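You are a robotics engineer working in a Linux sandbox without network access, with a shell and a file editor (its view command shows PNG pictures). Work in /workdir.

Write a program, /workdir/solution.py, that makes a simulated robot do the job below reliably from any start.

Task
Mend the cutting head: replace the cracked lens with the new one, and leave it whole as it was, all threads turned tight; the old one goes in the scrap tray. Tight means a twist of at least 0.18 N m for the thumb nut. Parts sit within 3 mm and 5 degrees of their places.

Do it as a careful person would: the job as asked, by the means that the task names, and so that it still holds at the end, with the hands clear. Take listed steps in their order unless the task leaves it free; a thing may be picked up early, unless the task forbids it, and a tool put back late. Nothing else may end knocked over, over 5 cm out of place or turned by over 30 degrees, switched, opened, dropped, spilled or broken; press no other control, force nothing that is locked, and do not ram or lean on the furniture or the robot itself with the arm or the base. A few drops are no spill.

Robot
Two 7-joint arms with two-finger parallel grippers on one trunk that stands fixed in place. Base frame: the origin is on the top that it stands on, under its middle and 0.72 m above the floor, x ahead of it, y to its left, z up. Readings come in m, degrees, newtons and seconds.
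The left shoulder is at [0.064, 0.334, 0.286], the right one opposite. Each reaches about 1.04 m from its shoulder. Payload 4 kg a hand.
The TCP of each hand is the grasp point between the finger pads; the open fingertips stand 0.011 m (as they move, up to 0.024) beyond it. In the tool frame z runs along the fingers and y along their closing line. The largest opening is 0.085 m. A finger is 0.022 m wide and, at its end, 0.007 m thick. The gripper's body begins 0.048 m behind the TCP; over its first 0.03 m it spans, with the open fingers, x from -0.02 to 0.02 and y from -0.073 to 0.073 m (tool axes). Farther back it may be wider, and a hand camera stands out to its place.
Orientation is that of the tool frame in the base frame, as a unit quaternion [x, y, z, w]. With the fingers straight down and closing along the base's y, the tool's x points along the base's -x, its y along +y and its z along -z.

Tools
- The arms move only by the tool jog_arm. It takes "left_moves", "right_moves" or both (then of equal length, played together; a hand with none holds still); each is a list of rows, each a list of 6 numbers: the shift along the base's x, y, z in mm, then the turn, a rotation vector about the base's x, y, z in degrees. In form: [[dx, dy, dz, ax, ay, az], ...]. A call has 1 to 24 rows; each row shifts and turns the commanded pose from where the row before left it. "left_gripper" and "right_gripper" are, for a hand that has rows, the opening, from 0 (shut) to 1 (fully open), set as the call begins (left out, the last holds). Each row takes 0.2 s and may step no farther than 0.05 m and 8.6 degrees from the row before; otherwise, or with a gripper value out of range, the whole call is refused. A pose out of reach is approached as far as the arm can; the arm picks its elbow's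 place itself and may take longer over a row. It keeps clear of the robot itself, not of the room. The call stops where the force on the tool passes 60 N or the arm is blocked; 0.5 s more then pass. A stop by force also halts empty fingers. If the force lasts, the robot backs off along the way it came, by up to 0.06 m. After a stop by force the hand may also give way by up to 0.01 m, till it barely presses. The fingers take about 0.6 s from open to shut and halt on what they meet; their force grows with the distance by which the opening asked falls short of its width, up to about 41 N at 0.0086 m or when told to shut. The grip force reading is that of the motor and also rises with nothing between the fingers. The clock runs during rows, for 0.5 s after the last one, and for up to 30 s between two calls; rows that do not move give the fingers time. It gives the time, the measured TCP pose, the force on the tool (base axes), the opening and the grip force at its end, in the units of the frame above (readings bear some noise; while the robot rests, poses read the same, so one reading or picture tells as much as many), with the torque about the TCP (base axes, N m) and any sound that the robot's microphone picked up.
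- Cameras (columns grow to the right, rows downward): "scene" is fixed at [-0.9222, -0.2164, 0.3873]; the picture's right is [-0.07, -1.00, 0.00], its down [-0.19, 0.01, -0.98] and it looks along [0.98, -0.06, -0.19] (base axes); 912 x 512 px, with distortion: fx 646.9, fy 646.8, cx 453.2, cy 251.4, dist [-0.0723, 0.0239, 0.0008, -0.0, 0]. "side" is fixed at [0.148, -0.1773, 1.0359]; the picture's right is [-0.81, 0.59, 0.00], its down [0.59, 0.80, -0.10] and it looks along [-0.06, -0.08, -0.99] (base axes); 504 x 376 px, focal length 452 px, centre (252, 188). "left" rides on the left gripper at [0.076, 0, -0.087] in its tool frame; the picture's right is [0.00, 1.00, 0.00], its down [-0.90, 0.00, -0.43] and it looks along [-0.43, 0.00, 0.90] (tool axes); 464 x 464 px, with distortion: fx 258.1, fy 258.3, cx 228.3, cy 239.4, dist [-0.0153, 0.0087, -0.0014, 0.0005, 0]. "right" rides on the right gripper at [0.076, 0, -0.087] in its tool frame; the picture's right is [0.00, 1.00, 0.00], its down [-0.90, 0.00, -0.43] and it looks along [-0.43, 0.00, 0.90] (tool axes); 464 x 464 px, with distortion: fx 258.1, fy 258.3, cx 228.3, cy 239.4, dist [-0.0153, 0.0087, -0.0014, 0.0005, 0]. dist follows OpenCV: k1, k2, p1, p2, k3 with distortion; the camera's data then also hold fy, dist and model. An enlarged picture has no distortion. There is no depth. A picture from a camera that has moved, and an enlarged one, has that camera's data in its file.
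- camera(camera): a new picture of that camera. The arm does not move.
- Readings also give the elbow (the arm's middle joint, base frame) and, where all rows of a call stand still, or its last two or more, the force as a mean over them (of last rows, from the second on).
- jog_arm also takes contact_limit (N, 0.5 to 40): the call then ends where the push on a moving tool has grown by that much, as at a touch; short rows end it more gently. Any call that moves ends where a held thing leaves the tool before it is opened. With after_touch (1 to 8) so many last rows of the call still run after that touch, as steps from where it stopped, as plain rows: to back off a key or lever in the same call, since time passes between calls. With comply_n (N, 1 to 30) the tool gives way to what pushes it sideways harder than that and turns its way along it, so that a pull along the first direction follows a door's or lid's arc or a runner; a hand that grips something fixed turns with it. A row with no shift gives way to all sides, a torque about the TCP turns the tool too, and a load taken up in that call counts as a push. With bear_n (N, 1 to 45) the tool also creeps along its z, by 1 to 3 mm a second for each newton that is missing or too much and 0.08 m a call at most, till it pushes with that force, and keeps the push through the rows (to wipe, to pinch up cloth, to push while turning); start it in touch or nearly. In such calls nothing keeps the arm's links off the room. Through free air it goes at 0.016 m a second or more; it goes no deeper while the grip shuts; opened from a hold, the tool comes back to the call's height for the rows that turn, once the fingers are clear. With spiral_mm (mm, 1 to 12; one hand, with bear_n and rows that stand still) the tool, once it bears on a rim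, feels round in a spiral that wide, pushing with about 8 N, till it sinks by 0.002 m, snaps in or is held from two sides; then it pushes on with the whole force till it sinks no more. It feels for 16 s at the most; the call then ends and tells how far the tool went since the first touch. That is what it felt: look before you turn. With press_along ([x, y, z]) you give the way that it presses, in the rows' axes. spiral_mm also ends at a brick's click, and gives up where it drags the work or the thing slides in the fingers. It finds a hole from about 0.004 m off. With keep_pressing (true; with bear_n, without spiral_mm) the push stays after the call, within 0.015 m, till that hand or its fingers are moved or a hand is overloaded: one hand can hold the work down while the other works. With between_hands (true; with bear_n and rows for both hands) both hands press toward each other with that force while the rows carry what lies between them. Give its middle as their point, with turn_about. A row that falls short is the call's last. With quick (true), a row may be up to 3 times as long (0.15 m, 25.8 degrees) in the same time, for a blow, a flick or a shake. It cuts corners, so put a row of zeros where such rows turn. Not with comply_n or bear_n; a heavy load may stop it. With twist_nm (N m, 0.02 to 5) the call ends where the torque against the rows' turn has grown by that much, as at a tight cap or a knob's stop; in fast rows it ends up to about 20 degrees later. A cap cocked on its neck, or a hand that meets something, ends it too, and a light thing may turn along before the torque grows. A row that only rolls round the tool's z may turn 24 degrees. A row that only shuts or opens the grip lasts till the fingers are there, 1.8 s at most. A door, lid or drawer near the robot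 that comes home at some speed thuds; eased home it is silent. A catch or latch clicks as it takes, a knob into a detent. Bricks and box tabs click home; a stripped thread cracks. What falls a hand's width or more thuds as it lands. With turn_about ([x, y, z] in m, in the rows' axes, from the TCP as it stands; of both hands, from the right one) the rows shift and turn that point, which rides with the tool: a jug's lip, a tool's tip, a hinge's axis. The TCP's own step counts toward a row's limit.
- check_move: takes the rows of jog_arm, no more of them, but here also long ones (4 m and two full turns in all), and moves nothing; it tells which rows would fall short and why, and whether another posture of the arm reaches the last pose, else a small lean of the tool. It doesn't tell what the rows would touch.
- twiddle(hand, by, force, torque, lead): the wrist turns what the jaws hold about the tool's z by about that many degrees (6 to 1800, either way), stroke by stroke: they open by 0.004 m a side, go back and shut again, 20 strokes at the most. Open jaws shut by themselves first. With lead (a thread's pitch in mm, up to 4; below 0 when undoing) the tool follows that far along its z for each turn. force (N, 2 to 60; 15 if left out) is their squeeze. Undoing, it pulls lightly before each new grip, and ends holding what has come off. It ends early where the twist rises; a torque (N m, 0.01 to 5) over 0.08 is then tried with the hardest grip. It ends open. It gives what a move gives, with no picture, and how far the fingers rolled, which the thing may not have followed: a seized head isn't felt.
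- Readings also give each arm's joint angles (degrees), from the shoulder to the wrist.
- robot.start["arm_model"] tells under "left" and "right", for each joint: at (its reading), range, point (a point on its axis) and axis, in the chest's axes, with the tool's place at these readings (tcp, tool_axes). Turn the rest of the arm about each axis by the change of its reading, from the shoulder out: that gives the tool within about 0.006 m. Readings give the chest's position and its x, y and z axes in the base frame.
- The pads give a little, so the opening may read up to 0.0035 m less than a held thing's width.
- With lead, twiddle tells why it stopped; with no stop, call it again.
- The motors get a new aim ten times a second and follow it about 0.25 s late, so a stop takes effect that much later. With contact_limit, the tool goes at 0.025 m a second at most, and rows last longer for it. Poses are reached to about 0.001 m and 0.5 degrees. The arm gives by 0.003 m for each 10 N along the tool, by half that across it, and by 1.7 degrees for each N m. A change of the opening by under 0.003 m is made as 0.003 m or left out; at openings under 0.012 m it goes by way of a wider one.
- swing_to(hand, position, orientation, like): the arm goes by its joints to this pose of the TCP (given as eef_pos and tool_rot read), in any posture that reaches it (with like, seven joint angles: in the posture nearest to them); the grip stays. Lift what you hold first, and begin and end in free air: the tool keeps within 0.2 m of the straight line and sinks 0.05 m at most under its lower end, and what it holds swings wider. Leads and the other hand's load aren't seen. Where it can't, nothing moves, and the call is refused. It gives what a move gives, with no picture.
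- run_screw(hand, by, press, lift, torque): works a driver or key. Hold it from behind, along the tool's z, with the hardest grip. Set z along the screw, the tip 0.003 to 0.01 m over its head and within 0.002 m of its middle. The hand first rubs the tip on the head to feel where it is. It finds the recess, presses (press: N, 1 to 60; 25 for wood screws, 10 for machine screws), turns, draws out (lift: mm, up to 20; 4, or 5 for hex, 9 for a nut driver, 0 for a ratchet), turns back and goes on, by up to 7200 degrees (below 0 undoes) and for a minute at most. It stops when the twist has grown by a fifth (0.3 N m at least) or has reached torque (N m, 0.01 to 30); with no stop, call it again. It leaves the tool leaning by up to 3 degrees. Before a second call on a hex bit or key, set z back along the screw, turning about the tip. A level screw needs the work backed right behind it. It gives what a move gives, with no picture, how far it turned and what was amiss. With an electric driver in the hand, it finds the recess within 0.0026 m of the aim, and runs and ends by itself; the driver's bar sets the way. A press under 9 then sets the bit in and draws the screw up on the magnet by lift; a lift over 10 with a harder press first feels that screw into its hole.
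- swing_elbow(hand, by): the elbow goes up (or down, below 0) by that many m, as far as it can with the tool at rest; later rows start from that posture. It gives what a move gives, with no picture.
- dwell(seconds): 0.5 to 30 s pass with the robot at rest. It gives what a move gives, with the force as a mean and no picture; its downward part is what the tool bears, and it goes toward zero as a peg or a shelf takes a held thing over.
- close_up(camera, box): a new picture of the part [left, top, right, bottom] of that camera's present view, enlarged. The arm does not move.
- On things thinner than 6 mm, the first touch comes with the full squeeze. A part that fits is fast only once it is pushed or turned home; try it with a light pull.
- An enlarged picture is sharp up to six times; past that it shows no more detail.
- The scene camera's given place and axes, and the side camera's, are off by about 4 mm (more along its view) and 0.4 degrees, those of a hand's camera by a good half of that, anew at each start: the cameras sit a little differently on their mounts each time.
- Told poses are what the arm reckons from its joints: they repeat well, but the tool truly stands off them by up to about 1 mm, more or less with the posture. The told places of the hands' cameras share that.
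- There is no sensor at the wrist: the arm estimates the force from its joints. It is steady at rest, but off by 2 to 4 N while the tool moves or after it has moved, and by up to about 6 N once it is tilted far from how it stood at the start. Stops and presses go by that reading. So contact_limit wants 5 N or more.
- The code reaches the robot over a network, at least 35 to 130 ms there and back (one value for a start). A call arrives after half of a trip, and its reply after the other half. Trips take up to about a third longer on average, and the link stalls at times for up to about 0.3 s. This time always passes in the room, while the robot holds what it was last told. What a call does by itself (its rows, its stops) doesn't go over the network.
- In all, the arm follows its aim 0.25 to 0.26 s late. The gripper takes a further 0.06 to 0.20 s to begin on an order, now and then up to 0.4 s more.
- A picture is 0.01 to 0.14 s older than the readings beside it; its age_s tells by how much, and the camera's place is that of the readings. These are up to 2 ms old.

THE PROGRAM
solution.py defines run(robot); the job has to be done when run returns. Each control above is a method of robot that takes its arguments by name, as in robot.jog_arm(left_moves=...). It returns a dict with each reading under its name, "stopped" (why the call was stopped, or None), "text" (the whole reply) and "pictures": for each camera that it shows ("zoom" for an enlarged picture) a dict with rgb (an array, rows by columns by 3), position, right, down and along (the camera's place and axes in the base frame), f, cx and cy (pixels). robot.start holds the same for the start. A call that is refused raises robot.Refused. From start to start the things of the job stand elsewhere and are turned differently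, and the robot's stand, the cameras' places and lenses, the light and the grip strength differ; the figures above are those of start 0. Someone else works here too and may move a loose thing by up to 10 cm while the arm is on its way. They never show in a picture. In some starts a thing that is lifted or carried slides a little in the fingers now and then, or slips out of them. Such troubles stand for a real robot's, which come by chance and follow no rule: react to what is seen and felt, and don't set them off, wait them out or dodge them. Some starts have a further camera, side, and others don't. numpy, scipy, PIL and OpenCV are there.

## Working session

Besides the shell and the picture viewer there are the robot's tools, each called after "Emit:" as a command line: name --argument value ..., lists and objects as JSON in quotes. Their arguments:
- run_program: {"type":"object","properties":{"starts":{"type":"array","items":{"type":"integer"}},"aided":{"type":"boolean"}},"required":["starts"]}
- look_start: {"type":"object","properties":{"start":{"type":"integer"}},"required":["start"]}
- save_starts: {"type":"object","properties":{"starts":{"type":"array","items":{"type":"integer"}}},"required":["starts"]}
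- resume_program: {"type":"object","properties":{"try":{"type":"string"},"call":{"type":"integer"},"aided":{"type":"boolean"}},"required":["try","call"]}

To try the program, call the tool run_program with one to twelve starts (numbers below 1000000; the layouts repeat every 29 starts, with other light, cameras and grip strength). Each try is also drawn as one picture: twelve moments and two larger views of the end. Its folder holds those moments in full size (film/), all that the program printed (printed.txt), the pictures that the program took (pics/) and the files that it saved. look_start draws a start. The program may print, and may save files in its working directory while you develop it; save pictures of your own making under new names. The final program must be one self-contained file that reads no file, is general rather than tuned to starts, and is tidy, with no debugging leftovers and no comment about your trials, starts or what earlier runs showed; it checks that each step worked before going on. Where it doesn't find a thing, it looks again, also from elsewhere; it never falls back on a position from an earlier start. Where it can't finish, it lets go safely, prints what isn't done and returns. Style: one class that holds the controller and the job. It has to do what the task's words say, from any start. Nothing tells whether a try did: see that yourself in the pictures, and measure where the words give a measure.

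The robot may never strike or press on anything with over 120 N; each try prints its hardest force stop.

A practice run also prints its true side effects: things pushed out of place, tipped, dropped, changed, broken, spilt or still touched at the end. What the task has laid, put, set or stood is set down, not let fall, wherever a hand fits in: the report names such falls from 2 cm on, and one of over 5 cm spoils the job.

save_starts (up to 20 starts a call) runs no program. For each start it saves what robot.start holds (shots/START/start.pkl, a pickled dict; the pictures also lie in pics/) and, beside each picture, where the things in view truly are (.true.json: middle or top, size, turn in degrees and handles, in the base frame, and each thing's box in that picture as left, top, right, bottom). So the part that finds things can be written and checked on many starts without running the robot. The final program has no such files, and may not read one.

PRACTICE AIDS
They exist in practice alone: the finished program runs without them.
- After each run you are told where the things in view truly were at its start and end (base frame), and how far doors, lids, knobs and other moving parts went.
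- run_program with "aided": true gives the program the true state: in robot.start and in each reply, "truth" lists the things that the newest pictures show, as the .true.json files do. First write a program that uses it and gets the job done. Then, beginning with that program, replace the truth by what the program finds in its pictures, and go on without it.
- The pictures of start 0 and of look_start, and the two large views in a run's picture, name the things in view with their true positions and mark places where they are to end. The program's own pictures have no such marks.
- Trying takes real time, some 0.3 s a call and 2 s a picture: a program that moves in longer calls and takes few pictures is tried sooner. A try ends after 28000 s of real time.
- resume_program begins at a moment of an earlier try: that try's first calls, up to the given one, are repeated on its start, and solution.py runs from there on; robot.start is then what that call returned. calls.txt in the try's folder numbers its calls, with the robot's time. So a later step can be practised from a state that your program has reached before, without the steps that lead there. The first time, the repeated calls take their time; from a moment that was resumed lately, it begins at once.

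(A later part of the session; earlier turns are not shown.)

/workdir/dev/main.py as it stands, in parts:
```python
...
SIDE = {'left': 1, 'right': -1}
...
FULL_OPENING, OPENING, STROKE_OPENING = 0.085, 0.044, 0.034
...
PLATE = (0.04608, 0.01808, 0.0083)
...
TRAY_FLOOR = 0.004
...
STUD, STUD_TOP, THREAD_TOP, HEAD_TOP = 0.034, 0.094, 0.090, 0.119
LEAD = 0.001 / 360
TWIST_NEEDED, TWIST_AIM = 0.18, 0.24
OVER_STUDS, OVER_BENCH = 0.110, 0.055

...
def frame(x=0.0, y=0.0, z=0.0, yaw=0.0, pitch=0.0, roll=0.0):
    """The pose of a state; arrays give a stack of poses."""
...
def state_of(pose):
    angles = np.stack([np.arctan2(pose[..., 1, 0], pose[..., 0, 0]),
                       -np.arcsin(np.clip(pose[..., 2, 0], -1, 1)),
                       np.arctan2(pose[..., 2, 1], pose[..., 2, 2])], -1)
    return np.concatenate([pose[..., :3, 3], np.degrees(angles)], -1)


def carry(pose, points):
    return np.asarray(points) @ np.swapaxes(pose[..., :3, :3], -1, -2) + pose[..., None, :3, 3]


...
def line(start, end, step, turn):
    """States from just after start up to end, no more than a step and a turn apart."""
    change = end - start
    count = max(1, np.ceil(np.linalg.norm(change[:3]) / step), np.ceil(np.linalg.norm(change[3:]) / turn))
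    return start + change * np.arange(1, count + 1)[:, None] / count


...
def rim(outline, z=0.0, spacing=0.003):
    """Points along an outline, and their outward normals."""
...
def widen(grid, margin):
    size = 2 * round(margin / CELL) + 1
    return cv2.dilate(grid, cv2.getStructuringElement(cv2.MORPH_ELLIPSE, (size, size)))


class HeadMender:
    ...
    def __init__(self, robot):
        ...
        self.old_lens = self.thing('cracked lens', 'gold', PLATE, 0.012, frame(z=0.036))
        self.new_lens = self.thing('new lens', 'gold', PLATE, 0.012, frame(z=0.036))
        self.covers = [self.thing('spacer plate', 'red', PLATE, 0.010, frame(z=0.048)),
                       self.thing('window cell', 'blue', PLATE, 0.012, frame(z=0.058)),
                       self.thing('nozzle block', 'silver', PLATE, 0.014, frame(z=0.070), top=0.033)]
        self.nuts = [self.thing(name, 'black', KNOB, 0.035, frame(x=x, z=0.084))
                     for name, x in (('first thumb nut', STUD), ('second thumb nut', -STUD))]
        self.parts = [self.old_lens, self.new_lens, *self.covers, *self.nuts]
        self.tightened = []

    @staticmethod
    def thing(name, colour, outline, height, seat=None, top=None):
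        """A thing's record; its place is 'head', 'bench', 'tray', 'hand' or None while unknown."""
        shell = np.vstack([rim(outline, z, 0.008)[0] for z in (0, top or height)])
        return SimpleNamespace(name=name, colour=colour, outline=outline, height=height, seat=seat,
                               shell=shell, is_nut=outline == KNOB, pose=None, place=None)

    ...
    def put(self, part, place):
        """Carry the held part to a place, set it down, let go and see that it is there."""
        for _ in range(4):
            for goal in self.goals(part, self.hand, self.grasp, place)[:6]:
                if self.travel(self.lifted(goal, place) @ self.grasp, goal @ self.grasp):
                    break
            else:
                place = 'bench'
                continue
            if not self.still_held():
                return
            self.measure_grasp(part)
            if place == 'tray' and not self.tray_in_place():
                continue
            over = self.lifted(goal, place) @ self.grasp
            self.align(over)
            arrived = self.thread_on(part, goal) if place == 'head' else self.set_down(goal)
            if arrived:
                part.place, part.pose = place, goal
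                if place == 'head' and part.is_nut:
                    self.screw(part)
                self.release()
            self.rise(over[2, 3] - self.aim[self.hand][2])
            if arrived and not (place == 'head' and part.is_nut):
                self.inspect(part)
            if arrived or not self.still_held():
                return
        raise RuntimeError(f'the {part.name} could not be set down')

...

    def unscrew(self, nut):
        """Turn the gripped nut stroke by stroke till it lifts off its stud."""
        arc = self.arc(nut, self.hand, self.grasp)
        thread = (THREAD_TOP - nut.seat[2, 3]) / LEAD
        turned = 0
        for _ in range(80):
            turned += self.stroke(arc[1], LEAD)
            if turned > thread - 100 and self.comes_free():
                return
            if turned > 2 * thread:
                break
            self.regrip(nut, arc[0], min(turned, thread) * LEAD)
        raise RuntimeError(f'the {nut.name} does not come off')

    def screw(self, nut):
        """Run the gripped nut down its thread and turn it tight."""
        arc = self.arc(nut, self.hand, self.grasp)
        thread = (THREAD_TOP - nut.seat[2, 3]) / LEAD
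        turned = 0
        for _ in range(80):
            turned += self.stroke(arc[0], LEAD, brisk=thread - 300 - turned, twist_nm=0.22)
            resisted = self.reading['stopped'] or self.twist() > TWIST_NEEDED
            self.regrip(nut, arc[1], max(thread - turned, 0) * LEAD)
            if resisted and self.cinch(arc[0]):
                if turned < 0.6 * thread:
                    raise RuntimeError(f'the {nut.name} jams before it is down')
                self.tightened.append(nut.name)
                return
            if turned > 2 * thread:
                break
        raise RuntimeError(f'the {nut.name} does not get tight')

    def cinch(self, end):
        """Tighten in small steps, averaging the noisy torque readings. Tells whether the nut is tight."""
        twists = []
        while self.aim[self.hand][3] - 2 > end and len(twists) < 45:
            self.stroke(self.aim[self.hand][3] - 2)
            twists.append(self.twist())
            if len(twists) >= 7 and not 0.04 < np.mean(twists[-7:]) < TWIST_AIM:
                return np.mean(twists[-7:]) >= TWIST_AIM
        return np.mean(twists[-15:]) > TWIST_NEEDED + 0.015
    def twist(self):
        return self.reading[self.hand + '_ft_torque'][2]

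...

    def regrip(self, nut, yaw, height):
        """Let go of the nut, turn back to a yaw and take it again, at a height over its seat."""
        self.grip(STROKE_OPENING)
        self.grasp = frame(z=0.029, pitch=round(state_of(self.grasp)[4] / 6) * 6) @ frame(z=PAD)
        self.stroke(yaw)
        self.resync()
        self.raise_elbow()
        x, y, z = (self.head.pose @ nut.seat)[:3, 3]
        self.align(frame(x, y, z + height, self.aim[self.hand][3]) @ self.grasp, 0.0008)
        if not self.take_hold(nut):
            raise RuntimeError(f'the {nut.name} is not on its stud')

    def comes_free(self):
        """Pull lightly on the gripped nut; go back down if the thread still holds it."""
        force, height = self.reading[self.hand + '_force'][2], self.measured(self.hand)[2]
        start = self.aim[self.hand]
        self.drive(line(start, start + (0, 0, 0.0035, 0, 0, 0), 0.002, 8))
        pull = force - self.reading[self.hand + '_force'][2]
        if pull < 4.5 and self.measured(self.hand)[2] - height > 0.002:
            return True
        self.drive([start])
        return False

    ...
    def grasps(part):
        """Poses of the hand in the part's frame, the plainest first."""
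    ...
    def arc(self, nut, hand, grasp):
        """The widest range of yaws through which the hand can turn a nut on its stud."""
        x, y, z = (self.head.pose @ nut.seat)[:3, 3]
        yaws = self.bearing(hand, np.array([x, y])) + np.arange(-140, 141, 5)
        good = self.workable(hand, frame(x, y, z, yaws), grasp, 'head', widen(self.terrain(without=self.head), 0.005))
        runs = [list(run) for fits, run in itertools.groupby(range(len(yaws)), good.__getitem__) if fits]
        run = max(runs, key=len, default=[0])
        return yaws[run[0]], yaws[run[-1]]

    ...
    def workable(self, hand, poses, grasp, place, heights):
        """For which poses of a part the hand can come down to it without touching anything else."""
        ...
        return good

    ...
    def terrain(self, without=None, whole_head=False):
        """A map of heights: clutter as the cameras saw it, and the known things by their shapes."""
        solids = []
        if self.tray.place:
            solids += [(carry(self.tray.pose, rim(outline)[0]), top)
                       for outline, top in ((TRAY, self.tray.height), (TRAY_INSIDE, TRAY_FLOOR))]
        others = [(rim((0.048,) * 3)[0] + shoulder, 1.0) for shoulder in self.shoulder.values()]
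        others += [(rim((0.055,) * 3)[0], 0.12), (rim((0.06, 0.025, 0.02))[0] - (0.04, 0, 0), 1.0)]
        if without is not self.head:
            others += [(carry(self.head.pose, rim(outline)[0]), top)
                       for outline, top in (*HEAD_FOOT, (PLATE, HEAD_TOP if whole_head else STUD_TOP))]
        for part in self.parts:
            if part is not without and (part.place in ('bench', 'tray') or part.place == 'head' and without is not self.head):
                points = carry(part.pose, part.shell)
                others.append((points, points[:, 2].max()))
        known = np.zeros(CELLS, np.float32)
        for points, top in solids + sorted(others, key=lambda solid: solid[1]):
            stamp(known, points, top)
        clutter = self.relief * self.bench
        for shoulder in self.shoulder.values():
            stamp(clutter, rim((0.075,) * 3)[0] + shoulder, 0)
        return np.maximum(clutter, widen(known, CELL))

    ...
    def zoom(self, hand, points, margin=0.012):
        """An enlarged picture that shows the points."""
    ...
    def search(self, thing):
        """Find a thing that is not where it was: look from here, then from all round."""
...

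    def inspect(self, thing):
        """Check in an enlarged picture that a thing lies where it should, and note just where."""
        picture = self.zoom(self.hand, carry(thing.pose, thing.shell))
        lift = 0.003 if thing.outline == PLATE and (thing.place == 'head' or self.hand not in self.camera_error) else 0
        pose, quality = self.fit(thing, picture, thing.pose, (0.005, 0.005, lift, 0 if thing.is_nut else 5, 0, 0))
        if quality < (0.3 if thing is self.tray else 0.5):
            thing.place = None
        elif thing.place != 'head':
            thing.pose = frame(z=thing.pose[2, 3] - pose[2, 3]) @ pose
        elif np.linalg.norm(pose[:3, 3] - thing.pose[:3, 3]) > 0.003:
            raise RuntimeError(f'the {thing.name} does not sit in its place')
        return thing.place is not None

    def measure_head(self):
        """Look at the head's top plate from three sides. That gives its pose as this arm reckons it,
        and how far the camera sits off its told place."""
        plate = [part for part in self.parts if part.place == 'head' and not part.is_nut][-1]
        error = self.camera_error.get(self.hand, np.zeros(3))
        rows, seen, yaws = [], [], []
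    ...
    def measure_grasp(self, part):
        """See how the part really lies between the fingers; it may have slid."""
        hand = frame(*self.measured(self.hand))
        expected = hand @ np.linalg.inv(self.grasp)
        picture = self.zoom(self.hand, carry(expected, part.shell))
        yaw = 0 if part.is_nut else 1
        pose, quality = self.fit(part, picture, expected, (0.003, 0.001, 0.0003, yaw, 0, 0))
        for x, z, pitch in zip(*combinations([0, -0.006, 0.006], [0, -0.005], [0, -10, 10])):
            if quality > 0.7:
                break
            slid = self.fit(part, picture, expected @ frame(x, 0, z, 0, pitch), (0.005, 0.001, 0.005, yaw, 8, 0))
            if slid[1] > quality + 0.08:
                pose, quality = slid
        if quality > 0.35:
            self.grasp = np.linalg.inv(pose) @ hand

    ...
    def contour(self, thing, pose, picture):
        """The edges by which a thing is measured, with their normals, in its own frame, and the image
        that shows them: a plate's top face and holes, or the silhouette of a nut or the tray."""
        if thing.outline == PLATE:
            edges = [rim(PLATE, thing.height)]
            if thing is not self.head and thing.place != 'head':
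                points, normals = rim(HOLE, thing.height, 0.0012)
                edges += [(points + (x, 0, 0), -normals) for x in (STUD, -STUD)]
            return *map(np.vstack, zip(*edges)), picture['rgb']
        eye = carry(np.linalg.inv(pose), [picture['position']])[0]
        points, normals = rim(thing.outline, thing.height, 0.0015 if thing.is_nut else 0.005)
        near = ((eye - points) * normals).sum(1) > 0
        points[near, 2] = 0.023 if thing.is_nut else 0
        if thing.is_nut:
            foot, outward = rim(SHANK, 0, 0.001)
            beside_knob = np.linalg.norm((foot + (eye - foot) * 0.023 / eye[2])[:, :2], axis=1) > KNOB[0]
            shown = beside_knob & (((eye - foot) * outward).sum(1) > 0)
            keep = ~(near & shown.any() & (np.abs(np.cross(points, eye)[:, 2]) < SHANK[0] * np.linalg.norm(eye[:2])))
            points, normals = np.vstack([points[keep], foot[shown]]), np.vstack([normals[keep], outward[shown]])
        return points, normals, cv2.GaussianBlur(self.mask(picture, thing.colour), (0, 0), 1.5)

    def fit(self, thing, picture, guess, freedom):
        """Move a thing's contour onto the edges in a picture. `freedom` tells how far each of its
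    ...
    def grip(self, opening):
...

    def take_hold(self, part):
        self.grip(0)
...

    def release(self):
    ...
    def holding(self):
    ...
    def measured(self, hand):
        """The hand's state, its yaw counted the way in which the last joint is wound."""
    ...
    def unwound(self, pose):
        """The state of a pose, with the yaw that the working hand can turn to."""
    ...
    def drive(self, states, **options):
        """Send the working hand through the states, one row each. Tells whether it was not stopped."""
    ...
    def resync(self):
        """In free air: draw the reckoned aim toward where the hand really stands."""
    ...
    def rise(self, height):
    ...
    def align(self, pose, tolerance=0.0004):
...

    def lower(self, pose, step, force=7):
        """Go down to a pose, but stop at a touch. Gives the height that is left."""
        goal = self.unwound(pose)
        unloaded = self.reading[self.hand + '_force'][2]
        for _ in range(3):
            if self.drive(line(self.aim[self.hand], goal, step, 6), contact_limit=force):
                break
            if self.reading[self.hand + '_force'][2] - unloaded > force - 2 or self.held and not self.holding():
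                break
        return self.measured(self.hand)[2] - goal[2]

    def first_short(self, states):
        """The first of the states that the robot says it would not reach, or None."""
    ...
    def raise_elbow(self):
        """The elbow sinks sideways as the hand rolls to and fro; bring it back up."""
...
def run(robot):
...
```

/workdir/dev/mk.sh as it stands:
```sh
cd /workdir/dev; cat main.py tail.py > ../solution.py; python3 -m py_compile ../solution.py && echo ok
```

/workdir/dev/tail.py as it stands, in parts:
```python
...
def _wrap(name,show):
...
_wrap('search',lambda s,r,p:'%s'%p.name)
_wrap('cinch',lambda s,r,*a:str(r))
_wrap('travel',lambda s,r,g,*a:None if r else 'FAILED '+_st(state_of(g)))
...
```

View /workdir/dev/a.png

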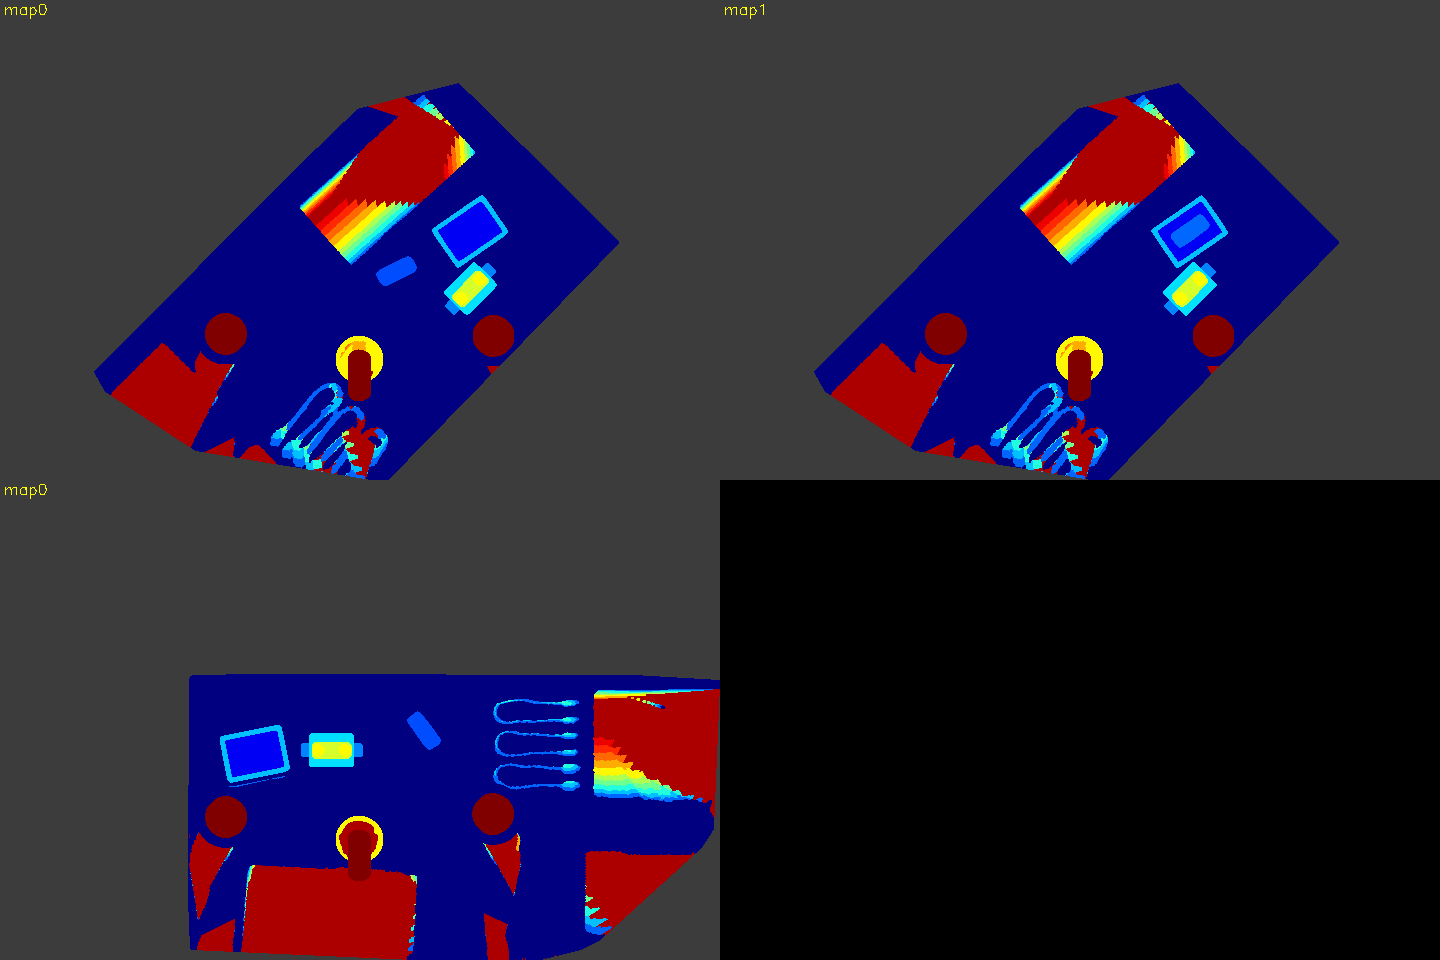

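```bash
cd /workdir/dev; cat > ed.py <<'E'
import re
class Ed:
    def __init__(s,f='/workdir/dev/main.py'): s.f=f; s.t=open(f).read()
    def rep(s,a,b):
        assert s.t.count(a)==1,(s.t.count(a),a); s.t=s.t.replace(a,b)
    def fn(s,name,new):
        m=re.search(r'^(    @staticmethod\n)?    def %s\(.*?(?=^    def |^    @|^    # ----|^\n^def )'%name,s.t,re.S|re.M); assert m,name
        s.t=s.t[:m.start()]+(new.strip('\n')+'\n\n' if new else '')+s.t[m.end():]
    def save(s): open(s.f,'w').write(s.t)
E
python3 - <<'E'
from ed import *
e=Ed()
e.fn('unscrew','''
    def unscrew(self, nut):
        """Turn the gripped nut stroke by stroke till it lifts off its stud. Tells whether it is held."""
        low, high = self.arc(nut, self.hand, self.grasp)
        turned = 0
        for _ in range(80):
            turned += self.turn(self.stroke(high, LEAD))
            if turned > THREAD - 100 and self.comes_free():
                return True
            if turned > 2 * THREAD:
                break
            if not self.regrip(nut, low, min(turned, THREAD) * LEAD):
                return False
        raise RuntimeError(f'the {nut.name} does not come off')
''')
e.fn('screw','''
    def screw(self, nut):
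        """Run the gripped nut down its thread, then go on in small steps till it is tight. The torque
        readings are noisy, so many are averaged. Tells whether the nut stayed on its stud."""
        low, high = self.arc(nut, self.hand, self.grasp)
        turned, caught, twists = 0, False, []
        for _ in range(80):
            if turned < THREAD - 150:
                turned += self.turn(self.stroke(max(low, self.aim[self.hand][3] + turned - THREAD + 100), LEAD))
            if turned > 450 and not caught:
                caught = not self.comes_free()
                if not caught:
                    turned = 0
                    self.lower(frame(z=-0.006) @ frame(*self.aim[self.hand]), 0.0015)
            for state in self.stroke(low, LEAD, 8) if turned >= THREAD - 150 else ():
                turned += self.turn([state])
                twists.append(self.twist() - np.mean(self.idle_twists[self.hand]))
                if any(len(twists) >= count and np.mean(twists[-count:]) >= twist for count, twist in TIGHT):
                    self.tightened.append(nut.name)
                    return True
            if turned > 2 * THREAD:
                break
            if not self.regrip(nut, high, max(THREAD - turned, 0) * LEAD):
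                return False
        raise RuntimeError(f'the {nut.name} does not get tight')
''')
e.fn('cinch','')
e.fn('stroke','''
    def stroke(self, yaw, lead=0.0, rate=14):
        """States that turn the hand about the nut's axis toward a yaw, as far as the arm can, following the lead."""
        start = self.aim[self.hand]
        upright = abs(state_of(self.grasp)[4]) < 1
        axis = start[:2] if upright else (frame(*start) @ np.linalg.inv(self.grasp))[:2, 3]
        count = 1 + int(abs(yaw - start[3]) / (rate if upright else 8))
        angles = np.linspace(0, yaw - start[3], count + 1)[1:25]
        states = state_of(frame(*axis, angles * lead, angles) @ frame(*-axis) @ frame(*start))
        states[:, 3] = start[3] + angles
        short = self.first_short(states)
        return states if short is None else states[:max(short - 1, 0)]

    def turn(self, states):
        """Go through the states; gives the angle turned."""
        yaw = self.aim[self.hand][3]
        self.drive(states)
        return abs(self.aim[self.hand][3] - yaw)
''')
e.fn('regrip','''
    def regrip(self, nut, yaw, height):
        """Let go of the nut, turn back to a yaw and take it again, at a height over its seat."""
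        self.grip(STROKE_OPENING)
        self.idle_twists[self.hand].append(self.twist())
        self.grasp = min(self.grasps(nut), key=lambda grasp: np.abs(grasp - self.grasp)[:3, :3].sum())
        self.turn(self.stroke(yaw))
        self.idle_twists[self.hand].append(self.twist())
        self.resync()
        self.raise_elbow()
        x, y, z = (self.head.pose @ nut.seat)[:3, 3]
        self.align(frame(x, y, z + height, self.aim[self.hand][3]) @ self.grasp, 0.001)
        return self.take_hold(nut)
''')
e.fn('comes_free','''
    def comes_free(self):
        """Pull lightly on the gripped nut; go back down if the thread holds it."""
        start, height = self.aim[self.hand], self.measured(self.hand)[2]
        self.drive(line(start, start + (0, 0, 0.004, 0, 0, 0), 0.002, 8))
        if self.measured(self.hand)[2] - height > 0.002:
            return True
        self.drive([start])
        return False
''')
e.rep("TWIST_NEEDED, TWIST_AIM = 0.18, 0.24\n","THREAD = (THREAD_TOP - 0.084) / LEAD\nTIGHT = ((12, 0.23), (36, 0.19))  # so many torque readings in a row with this mean, in N m\n")
e.rep("        self.tightened = []\n","        self.tightened = []\n        self.idle_twists = {hand: [] for hand in SIDE}\n")
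e.rep("""                part.place, part.pose = place, goal
                if place == 'head' and part.is_nut:
                    self.screw(part)
                self.release()
            self.rise(over[2, 3] - self.aim[self.hand][2])
            if arrived and not (place == 'head' and part.is_nut):
""","""                x, y, z, yaw = state_of(goal)[:4]
                part.place, part.pose = place, frame(x, y, TRAY_FLOOR if place == 'tray' else z, yaw)
                if place == 'head' and part.is_nut and not self.screw(part):
                    part.place = None
                self.release()
            self.rise(over[2, 3] - self.aim[self.hand][2])
            if arrived and part.place:
""")
e.rep("np.arange(-140, 141, 5)\n        good = self.workable(hand, frame(x, y, z, yaws), grasp, 'head', widen(self.terrain(without=self.head), 0.005))",
      "np.arange(-130, 131, 5)\n        heights = self.terrain(without=self.head)\n        heights = np.maximum(heights, widen(heights * (heights < 1), 0.008))\n        good = self.workable(hand, frame(x, y, z, yaws), grasp, 'head', heights)")
e.rep("        return yaws[run[0]], yaws[run[-1]]","        trim = max(len(run) - 45, 0) // 2\n        return yaws[run[trim]], yaws[run[-1 - trim]]")
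e.rep("rim((0.048,) * 3)[0] + shoulder, 1.0","rim((0.04,) * 3)[0] + shoulder, 1.0")
e.fn('lower','''
    def lower(self, pose, step, force=7):
        """Go down to a pose, but stop at a touch. Gives the height that is left."""
        goal = self.unwound(pose)
        left = np.inf
        for _ in range(4):
            free = self.drive(line(self.aim[self.hand], goal, step, 6), contact_limit=force)
            before, left = left, self.measured(self.hand)[2] - goal[2]
            if free or left < 0.002 or before - left < 0.0007 or self.held and not self.holding():
                break
        return left
''')
e.fn('inspect','''
    def inspect(self, thing):
        """Check in an enlarged picture that a thing lies where it should, and note just where."""
        picture = self.zoom(self.hand, carry(thing.pose, thing.shell))
        if thing.place == 'head':
            freedom = (0.0002, 0.0002, 0.004, 0, 0, 0) if thing.is_nut else (0.002, 0.002, 0.004, 2, 0, 0)
        else:
            lift = 0.003 if thing.outline == PLATE and self.hand not in self.camera_error else 0
            freedom = (0.005, 0.005, lift, 0 if thing.is_nut else 5, 0, 0)
        pose, quality = self.fit(thing, picture, thing.pose, freedom)
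        if quality < (0.5 if thing.outline == PLATE or thing.is_nut and thing.place != 'head' else 0.25):
            thing.place = None
        elif thing.place != 'head':
            thing.pose = frame(z=thing.pose[2, 3] - pose[2, 3]) @ pose
        elif np.linalg.norm(pose[:3, 3] - thing.pose[:3, 3]) > 0.003:
            raise RuntimeError(f'the {thing.name} does not sit in its place')
        return thing.place is not None
''')
e.rep("            points, normals = np.vstack([points[keep], foot[shown]])","            keep &= (np.abs(points[:, 1]) < 0.0105) | (thing is not self.held)\n            points, normals = np.vstack([points[keep], foot[shown]])")
e.rep("            if quality > 0.7:\n                break","            if quality > (0.6 if part.is_nut else 0.7):\n                break")
e.save()
t=Ed('tail.py')
t.rep("            s.n+=1\n","            s.n+=name!='check_move'\n")
t.rep("_wrap('cinch',lambda s,r,*a:str(r))","_wrap('screw',lambda s,r,*a:'%s idle %.2f'%(r,np.mean(s.idle_twists[s.hand])))")
t.save()
E
sh mk.sh
```

```text
ok
```

Emit:
run_program --starts '[0,1,2,4,8,10,11,12,17,20,24,28]' --aided true

```text
start 0: the program ran to its end; ended at 268 s after 366 calls; force stops 0; side effects: none; picture: runs/012_start0/film.png
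truly, at the start (base frame, m): new lens middle [0.023, -0.177, 0.006], turned 125.0 degrees; spacer plate middle [0.177, -0.276, 0.053], turned -45.0 degrees; window cell middle [0.177, -0.276, 0.064], turned -45.0 degrees; nozzle block middle [0.177, -0.276, 0.086], turned -45.0 degrees; thumb nut middle [0.153, -0.252, 0.101], turned -45.0 degrees; thumb nut middle [0.201, -0.3, 0.101], turned -45.0 degrees; cracked lens middle [0.177, -0.276, 0.042], turned -45.0 degrees; scrap top [0.308, -0.414, 0.004], turned -81.0 degrees; leaflet middle [0.275, 0.002, 0.133], turned -38.0 degrees; scrap tray middle [0.308, -0.414, 0.015], turned -81.0 degrees
truly, at the end (base frame, m): new lens middle [0.023, -0.177, 0.006], turned 125.0 degrees; spacer plate middle [0.177, -0.276, 0.053], turned -45.0 degrees; window cell middle [0.177, -0.276, 0.064], turned -45.0 degrees; nozzle block middle [0.177, -0.276, 0.086], turned -45.0 degrees; thumb nut middle [0.153, -0.252, 0.101], turned -42.0 degrees; thumb nut middle [0.201, -0.3, 0.101], turned -45.0 degrees; cracked lens middle [0.177, -0.276, 0.042], turned -45.0 degrees; scrap top [0.308, -0.414, 0.004], turned -81.0 degrees; leaflet middle [0.275, 0.002, 0.133], turned -38.0 degrees
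Not done: the new lens is not on the head; the first thumb nut is not tightened; the second thumb nut is not tightened; the cracked lens is not in the scrap tray.

start 1: the program ran to its end; ended at 1078 s after 757 calls; force stops 0; side effects: none; picture: runs/012_start1/film.png
truly, at the start (base frame, m): new lens middle [0.344, 0.281, 0.006], turned -144.0 degrees; spacer plate middle [0.22, 0.37, 0.053], turned 90.0 degrees; window cell middle [0.22, 0.37, 0.064], turned 90.0 degrees; nozzle block middle [0.22, 0.37, 0.086], turned 90.0 degrees; thumb nut middle [0.22, 0.336, 0.101], turned 90.0 degrees; thumb nut middle [0.22, 0.404, 0.101], turned 90.0 degrees; cracked lens middle [0.22, 0.37, 0.042], turned 90.0 degrees; scrap top [0.172, 0.508, 0.004], turned 115.0 degrees; red lead middle [0.32, -0.118, 0.003]; purple lead middle [0.24, -0.118, 0.003]; red plug middle [0.341, -0.226, 0.006], turned 180.0 degrees; red plug middle [0.299, -0.226, 0.006], turned 180.0 degrees; blue lead middle [0.16, -0.118, 0.003]; purple plug middle [0.261, -0.229, 0.006], turned 180.0 degrees; scrap tray middle [0.172, 0.508, 0.015], turned 115.0 degrees; purple plug middle [0.219, -0.229, 0.006], turned 180.0 degrees
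truly, at the end (base frame, m): new lens middle [0.221, 0.37, 0.042], turned -90.0 degrees; spacer plate middle [0.219, 0.37, 0.053], turned 90.0 degrees; window cell middle [0.219, 0.371, 0.064], turned 90.0 degrees; nozzle block middle [0.22, 0.371, 0.086], turned 90.0 degrees; thumb nut middle [0.22, 0.336, 0.101], turned 90.0 degrees; thumb nut middle [0.22, 0.404, 0.101], turned 41.0 degrees; cracked lens middle [0.171, 0.508, 0.01], turned 85.0 degrees; scrap top [0.172, 0.508, 0.004], turned 115.0 degrees; leaflet middle [-0.145, 0.445, 0.133], turned 94.0 degrees; red plug middle [0.341, -0.226, 0.006], turned 180.0 degrees; red plug middle [0.299, -0.226, 0.006], turned 180.0 degrees; purple plug middle [0.261, -0.229, 0.006], turned 180.0 degrees; purple plug middle [0.219, -0.229, 0.006], turned 180.0 degrees; red lead middle [0.32, -0.118, 0.003]; blue plug middle [0.181, -0.228, 0.007], turned 180.0 degrees; purple lead middle [0.24, -0.118, 0.003]
The cutting head is mended.

start 2: the program ran to its end; ended at 245 s after 362 calls; force stops 0; side effects: none; picture: runs/012_start2/film.png
truly, at the start (base frame, m): new lens middle [0.092, -0.187, 0.006], turned -124.0 degrees; spacer plate middle [0.177, -0.276, 0.053], turned -45.0 degrees; window cell middle [0.177, -0.276, 0.064], turned -45.0 degrees; nozzle block middle [0.177, -0.276, 0.086], turned -45.0 degrees; thumb nut middle [0.153, -0.252, 0.101], turned -45.0 degrees; thumb nut middle [0.201, -0.3, 0.101], turned -45.0 degrees; cracked lens middle [0.177, -0.276, 0.042], turned -45.0 degrees; scrap top [0.31, -0.364, 0.004], turned -78.0 degrees; leaflet middle [0.348, -0.026, 0.133], turned -28.0 degrees; scrap tray middle [0.31, -0.364, 0.015], turned -78.0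 degrees
truly, at the end (base frame, m): new lens middle [0.092, -0.187, 0.006], turned -124.0 degrees; spacer plate middle [0.177, -0.276, 0.053], turned -45.0 degrees; window cell middle [0.177, -0.276, 0.064], turned -45.0 degrees; nozzle block middle [0.177, -0.276, 0.086], turned -45.0 degrees; thumb nut middle [0.153, -0.252, 0.101], turned -47.0 degrees; thumb nut middle [0.201, -0.3, 0.101], turned -45.0 degrees; cracked lens middle [0.177, -0.276, 0.042], turned -45.0 degrees; scrap top [0.31, -0.364, 0.004], turned -78.0 degrees; leaflet middle [0.348, -0.026, 0.133], turned -28.0 degrees
Not done: the new lens is not on the head; the first thumb nut is not tightened; the second thumb nut is not tightened; the cracked lens is not in the scrap tray.

start 4: the program ran to its end; ended at 796 s after 572 calls; force stops 0; side effects: none; picture: runs/012_start4/film.png
truly, at the start (base frame, m): new lens middle [0.204, -0.013, 0.006], turned 124.0 degrees; spacer plate middle [0.22, 0.27, 0.053], turned 90.0 degrees; window cell middle [0.22, 0.27, 0.064], turned 90.0 degrees; nozzle block middle [0.22, 0.27, 0.086], turned 90.0 degrees; thumb nut middle [0.22, 0.236, 0.101], turned 90.0 degrees; thumb nut middle [0.22, 0.304, 0.101], turned 90.0 degrees; cracked lens middle [0.22, 0.27, 0.042], turned 90.0 degrees; scrap top [0.206, 0.442, 0.004], turned 123.0 degrees; red lead middle [0.32, -0.218, 0.003]; purple lead middle [0.24, -0.218, 0.003]; scrap tray middle [0.206, 0.442, 0.015], turned 123.0 degrees; blue lead middle [0.16, -0.218, 0.003]; red plug middle [0.341, -0.326, 0.006], turned 180.0 degrees
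truly, at the end (base frame, m): new lens middle [0.219, 0.27, 0.042], turned 90.0 degrees; spacer plate middle [0.22, 0.271, 0.053], turned 90.0 degrees; window cell middle [0.22, 0.271, 0.064], turned 90.0 degrees; nozzle block middle [0.219, 0.27, 0.086], turned 90.0 degrees; thumb nut middle [0.22, 0.236, 0.101], turned 133.0 degrees; thumb nut middle [0.22, 0.304, 0.101], turned -108.0 degrees; cracked lens middle [0.214, 0.432, 0.01], turned 93.0 degrees; scrap top [0.206, 0.442, 0.004], turned 123.0 degrees; red lead middle [0.32, -0.218, 0.003]; red plug middle [0.341, -0.326, 0.006], turned 180.0 degrees; red plug middle [0.299, -0.326, 0.006], turned 180.0 degrees; purple lead middle [0.24, -0.218, 0.003]; purple plug middle [0.261, -0.329, 0.006], turned 180.0 degrees; purple plug middle [0.219, -0.329, 0.006], turned 180.0 degrees; blue plug middle [0.181, -0.328, 0.007], turned 180.0 degrees; blue lead middle [0.16, -0.218, 0.003]
The cutting head is mended.

start 8: the program ran to its end; ended at 841 s after 561 calls; force stops 0; side effects: none; picture: runs/012_start8/film.png
truly, at the start (base frame, m): new lens middle [0.413, -0.087, 0.006], turned 49.0 degrees; spacer plate middle [0.42, 0.07, 0.053], turned 90.0 degrees; window cell middle [0.42, 0.07, 0.064], turned 90.0 degrees; nozzle block middle [0.42, 0.07, 0.086], turned 90.0 degrees; thumb nut middle [0.42, 0.036, 0.101], turned 90.0 degrees; thumb nut middle [0.42, 0.104, 0.101], turned 90.0 degrees; cracked lens middle [0.42, 0.07, 0.042], turned 90.0 degrees; scrap top [0.453, 0.276, 0.004], turned 57.0 degrees; leaflet middle [0.172, 0.025, 0.133], turned 87.0 degrees; scrap tray middle [0.453, 0.276, 0.015], turned 57.0 degrees; purple lead middle [0.44, -0.418,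 0.003]; red lead middle [0.52, -0.418, 0.003]; blue lead middle [0.36, -0.418, 0.003]
truly, at the end (base frame, m): new lens middle [0.42, 0.07, 0.042], turned 90.0 degrees; spacer plate middle [0.42, 0.07, 0.053], turned 90.0 degrees; window cell middle [0.42, 0.07, 0.064], turned 90.0 degrees; nozzle block middle [0.42, 0.07, 0.086], turned 90.0 degrees; thumb nut middle [0.42, 0.036, 0.101], turned 100.0 degrees; thumb nut middle [0.42, 0.104, 0.101], turned 111.0 degrees; cracked lens middle [0.455, 0.275, 0.01], turned -123.0 degrees; scrap top [0.453, 0.276, 0.004], turned 57.0 degrees; scrap tray middle [0.453, 0.276, 0.015], turned 57.0 degrees; leaflet middle [0.172, 0.025, 0.133], turned 87.0 degrees
The cutting head is mended.

start 10: the program ran to its end; ended at 259 s after 364 calls; force stops 0; side effects: none; picture: runs/012_start10/film.png
truly, at the start (base frame, m): new lens middle [0.1, -0.208, 0.006], turned 58.0 degrees; spacer plate middle [0.177, -0.276, 0.053], turned -45.0 degrees; window cell middle [0.177, -0.276, 0.064], turned -45.0 degrees; nozzle block middle [0.177, -0.276, 0.086], turned -45.0 degrees; thumb nut middle [0.153, -0.252, 0.101], turned -45.0 degrees; thumb nut middle [0.201, -0.3, 0.101], turned -45.0 degrees; cracked lens middle [0.177, -0.276, 0.042], turned -45.0 degrees; scrap top [0.408, -0.381, 0.004], turned -28.0 degrees; leaflet middle [0.334, -0.039, 0.133], turned -46.0 degrees; scrap tray middle [0.408, -0.381, 0.015], turned -28.0 degrees
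truly, at the end (base frame, m): new lens middle [0.1, -0.208, 0.006], turned 58.0 degrees; spacer plate middle [0.177, -0.276, 0.053], turned -45.0 degrees; window cell middle [0.177, -0.276, 0.064], turned -45.0 degrees; nozzle block middle [0.177, -0.276, 0.086], turned -45.0 degrees; thumb nut middle [0.153, -0.252, 0.101], turned -47.0 degrees; thumb nut middle [0.201, -0.3, 0.101], turned -45.0 degrees; cracked lens middle [0.177, -0.276, 0.042], turned -45.0 degrees; scrap top [0.408, -0.381, 0.004], turned -28.0 degrees; leaflet middle [0.334, -0.039, 0.133], turned -46.0 degrees; scrap tray middle [0.408, -0.381, 0.015], turned -28.0 degrees
Not done: the new lens is not on the head; the first thumb nut is not tightened; the second thumb nut is not tightened; the cracked lens is not in the scrap tray.

start 11: the program ran to its end; ended at 264 s after 366 calls; force stops 0; side effects: none; picture: runs/012_start11/film.png
truly, at the start (base frame, m): new lens middle [0.046, -0.147, 0.006], turned -174.0 degrees; spacer plate middle [0.177, -0.276, 0.053], turned -45.0 degrees; window cell middle [0.177, -0.276, 0.064], turned -45.0 degrees; nozzle block middle [0.177, -0.276, 0.086], turned -45.0 degrees; thumb nut middle [0.153, -0.252, 0.101], turned -45.0 degrees; thumb nut middle [0.201, -0.3, 0.101], turned -45.0 degrees; cracked lens middle [0.177, -0.276, 0.042], turned -45.0 degrees; scrap top [0.361, -0.354, 0.004], turned -75.0 degrees; leaflet middle [0.385, -0.026, 0.133], turned -39.0 degrees; scrap tray middle [0.361, -0.354, 0.015], turned -75.0 degrees
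truly, at the end (base frame, m): new lens middle [0.046, -0.147, 0.006], turned -174.0 degrees; spacer plate middle [0.177, -0.276, 0.053], turned -45.0 degrees; window cell middle [0.177, -0.276, 0.064], turned -45.0 degrees; nozzle block middle [0.177, -0.276, 0.086], turned -45.0 degrees; thumb nut middle [0.153, -0.252, 0.101], turned -47.0 degrees; thumb nut middle [0.201, -0.3, 0.101], turned -45.0 degrees; cracked lens middle [0.177, -0.276, 0.042], turned -45.0 degrees; scrap top [0.361, -0.354, 0.004], turned -75.0 degrees; leaflet middle [0.385, -0.026, 0.133], turned -39.0 degrees
Not done: the new lens is not on the head; the first thumb nut is not tightened; the second thumb nut is not tightened; the cracked lens is not in the scrap tray.

start 12: the program ran to its end; ended at 259 s after 365 calls; force stops 0; side effects: none; picture: runs/012_start12/film.png
truly, at the start (base frame, m): new lens middle [0.017, -0.181, 0.006], turned -14.0 degrees; spacer plate middle [0.177, -0.276, 0.053], turned -45.0 degrees; window cell middle [0.177, -0.276, 0.064], turned -45.0 degrees; nozzle block middle [0.177, -0.276, 0.086], turned -45.0 degrees; thumb nut middle [0.153, -0.252, 0.101], turned -45.0 degrees; thumb nut middle [0.201, -0.3, 0.101], turned -45.0 degrees; cracked lens middle [0.177, -0.276, 0.042], turned -45.0 degrees; scrap top [0.274, -0.501, 0.004], turned -69.0 degrees; leaflet middle [0.434, -0.159, 0.133], turned -58.0 degrees; scrap tray middle [0.274, -0.501, 0.015], turned -69.0 degrees
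truly, at the end (base frame, m): new lens middle [0.017, -0.181, 0.006], turned -14.0 degrees; spacer plate middle [0.177, -0.276, 0.053], turned -45.0 degrees; window cell middle [0.177, -0.276, 0.064], turned -45.0 degrees; nozzle block middle [0.177, -0.276, 0.086], turned -45.0 degrees; thumb nut middle [0.153, -0.252, 0.101], turned -47.0 degrees; thumb nut middle [0.201, -0.3, 0.101], turned -45.0 degrees; cracked lens middle [0.177, -0.276, 0.042], turned -45.0 degrees; scrap top [0.274, -0.501, 0.004], turned -69.0 degrees
Not done: the new lens is not on the head; the first thumb nut is not tightened; the second thumb nut is not tightened; the cracked lens is not in the scrap tray.

start 17: the program ran to its end; ended at 244 s after 364 calls; force stops 0; side effects: none; picture: runs/012_start17/film.png
truly, at the start (base frame, m): new lens middle [0.162, -0.37, 0.006], turned -173.0 degrees; spacer plate middle [0.177, -0.276, 0.053], turned -45.0 degrees; window cell middle [0.177, -0.276, 0.064], turned -45.0 degrees; nozzle block middle [0.177, -0.276, 0.086], turned -45.0 degrees; thumb nut middle [0.153, -0.252, 0.101], turned -45.0 degrees; thumb nut middle [0.201, -0.3, 0.101], turned -45.0 degrees; cracked lens middle [0.177, -0.276, 0.042], turned -45.0 degrees; scrap top [0.269, -0.481, 0.004], turned -57.0 degrees; leaflet middle [0.37, -0.158, 0.133], turned -32.0 degrees; scrap tray middle [0.269, -0.481, 0.015], turned -57.0 degrees
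truly, at the end (base frame, m): new lens middle [0.162, -0.37, 0.006], turned -173.0 degrees; spacer plate middle [0.177, -0.276, 0.053], turned -45.0 degrees; window cell middle [0.177, -0.276, 0.064], turned -45.0 degrees; nozzle block middle [0.177, -0.276, 0.086], turned -45.0 degrees; thumb nut middle [0.153, -0.252, 0.101], turned -42.0 degrees; thumb nut middle [0.201, -0.3, 0.101], turned -45.0 degrees; cracked lens middle [0.177, -0.276, 0.042], turned -45.0 degrees; scrap top [0.269, -0.481, 0.004], turned -57.0 degrees
Not done: the new lens is not on the head; the first thumb nut is not tightened; the second thumb nut is not tightened; the cracked lens is not in the scrap tray.

start 20: the program ran to its end; ended at 975 s after 649 calls; force stops 0; side effects: none; picture: runs/012_start20/film.png
truly, at the start (base frame, m): new lens middle [0.172, 0.205, 0.006], turned -77.0 degrees; spacer plate middle [0.22, 0.32, 0.053], turned 90.0 degrees; window cell middle [0.22, 0.32, 0.064], turned 90.0 degrees; nozzle block middle [0.22, 0.32, 0.086], turned 90.0 degrees; thumb nut middle [0.22, 0.286, 0.101], turned 90.0 degrees; thumb nut middle [0.22, 0.354, 0.101], turned 90.0 degrees; cracked lens middle [0.22, 0.32, 0.042], turned 90.0 degrees; scrap top [0.332, 0.526, 0.004], turned 84.0 degrees; scrap tray middle [0.332, 0.526, 0.015], turned 84.0 degrees; red lead middle [0.32, -0.168, 0.003]; purple lead middle [0.24, -0.168, 0.003]; blue lead middle [0.16, -0.168, 0.003]; red plug middle [0.341, -0.276, 0.006], turned 180.0 degrees; red plug middle [0.299, -0.276, 0.006], turned 180.0 degrees; purple plug middle [0.261, -0.279, 0.006], turned 180.0 degrees
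truly, at the end (base frame, m): new lens middle [0.22, 0.32, 0.042], turned -90.0 degrees; spacer plate middle [0.22, 0.32, 0.053], turned 90.0 degrees; window cell middle [0.22, 0.321, 0.064], turned 90.0 degrees; nozzle block middle [0.22, 0.321, 0.086], turned 90.0 degrees; thumb nut middle [0.22, 0.286, 0.101], turned 106.0 degrees; thumb nut middle [0.22, 0.354, 0.101], turned 143.0 degrees; cracked lens middle [0.332, 0.526, 0.01], turned -96.0 degrees; scrap top [0.332, 0.526, 0.004], turned 84.0 degrees
The cutting head is mended.

start 24: the program ran to its end; ended at 641 s after 471 calls; force stops 0; side effects: none; picture: runs/012_start24/film.png
truly, at the start (base frame, m): new lens middle [0.03, -0.104, 0.006], turned 134.0 degrees; spacer plate middle [0.177, -0.276, 0.053], turned -45.0 degrees; window cell middle [0.177, -0.276, 0.064], turned -45.0 degrees; nozzle block middle [0.177, -0.276, 0.086], turned -45.0 degrees; thumb nut middle [0.153, -0.252, 0.101], turned -45.0 degrees; thumb nut middle [0.201, -0.3, 0.101], turned -45.0 degrees; cracked lens middle [0.177, -0.276, 0.042], turned -45.0 degrees; scrap top [0.252, -0.472, 0.004], turned -67.0 degrees; leaflet middle [0.388, -0.096, 0.133], turned -49.0 degrees; scrap tray middle [0.252, -0.472, 0.015], turned -67.0 degrees
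truly, at the end (base frame, m): new lens middle [0.177, -0.276, 0.042], turned 135.0 degrees; spacer plate middle [0.177, -0.276, 0.053], turned -45.0 degrees; window cell middle [0.177, -0.276, 0.064], turned -45.0 degrees; nozzle block middle [0.151, -0.115, 0.017], turned -77.0 degrees; thumb nut middle [0.225, -0.179, 0.018], turned -43.0 degrees; thumb nut middle [0.273, -0.239, 0.018], turned -45.0 degrees; cracked lens middle [0.245, -0.463, 0.01], turned 113.0 degrees; scrap top [0.252, -0.472, 0.004], turned -67.0 degrees
Not done: the nozzle block is not on the head; the first thumb nut is not on the head; the second thumb nut is not on the head; the first thumb nut is not tightened; the second thumb nut is not tightened.

start 28: the program ran to its end; ended at 1089 s after 772 calls; force stops 0; side effects: none; picture: runs/012_start28/film.png
truly, at the start (base frame, m): new lens middle [0.339, 0.228, 0.006], turned 4.0 degrees; spacer plate middle [0.22, 0.37, 0.053], turned 90.0 degrees; window cell middle [0.22, 0.37, 0.064], turned 90.0 degrees; nozzle block middle [0.22, 0.37, 0.086], turned 90.0 degrees; thumb nut middle [0.22, 0.336, 0.101], turned 90.0 degrees; thumb nut middle [0.22, 0.404, 0.101], turned 90.0 degrees; cracked lens middle [0.22, 0.37, 0.042], turned 90.0 degrees; scrap top [0.106, 0.533, 0.004], turned 62.0 degrees; red lead middle [0.32, -0.118, 0.003]; purple lead middle [0.24, -0.118, 0.003]; blue lead middle [0.16, -0.118, 0.003]; red plug middle [0.341, -0.226, 0.006], turned 180.0 degrees; red plug middle [0.299, -0.226, 0.006], turned 180.0 degrees; purple plug middle [0.261, -0.229, 0.006], turned 180.0 degrees; purple plug middle [0.219, -0.229, 0.006], turned 180.0 degrees; blue plug middle [0.181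, -0.228, 0.007], turned 180.0 degrees
truly, at the end (base frame, m): new lens middle [0.22, 0.37, 0.042], turned 90.0 degrees; spacer plate middle [0.22, 0.371, 0.053], turned 90.0 degrees; window cell middle [0.22, 0.37, 0.064], turned 90.0 degrees; nozzle block middle [0.22, 0.371, 0.086], turned 90.0 degrees; thumb nut middle [0.22, 0.336, 0.101], turned 92.0 degrees; thumb nut middle [0.22, 0.404, 0.101], turned 53.0 degrees; cracked lens middle [0.109, 0.545, 0.01], turned -118.0 degrees; scrap top [0.106, 0.533, 0.004], turned 62.0 degrees
The cutting head is mended.
```

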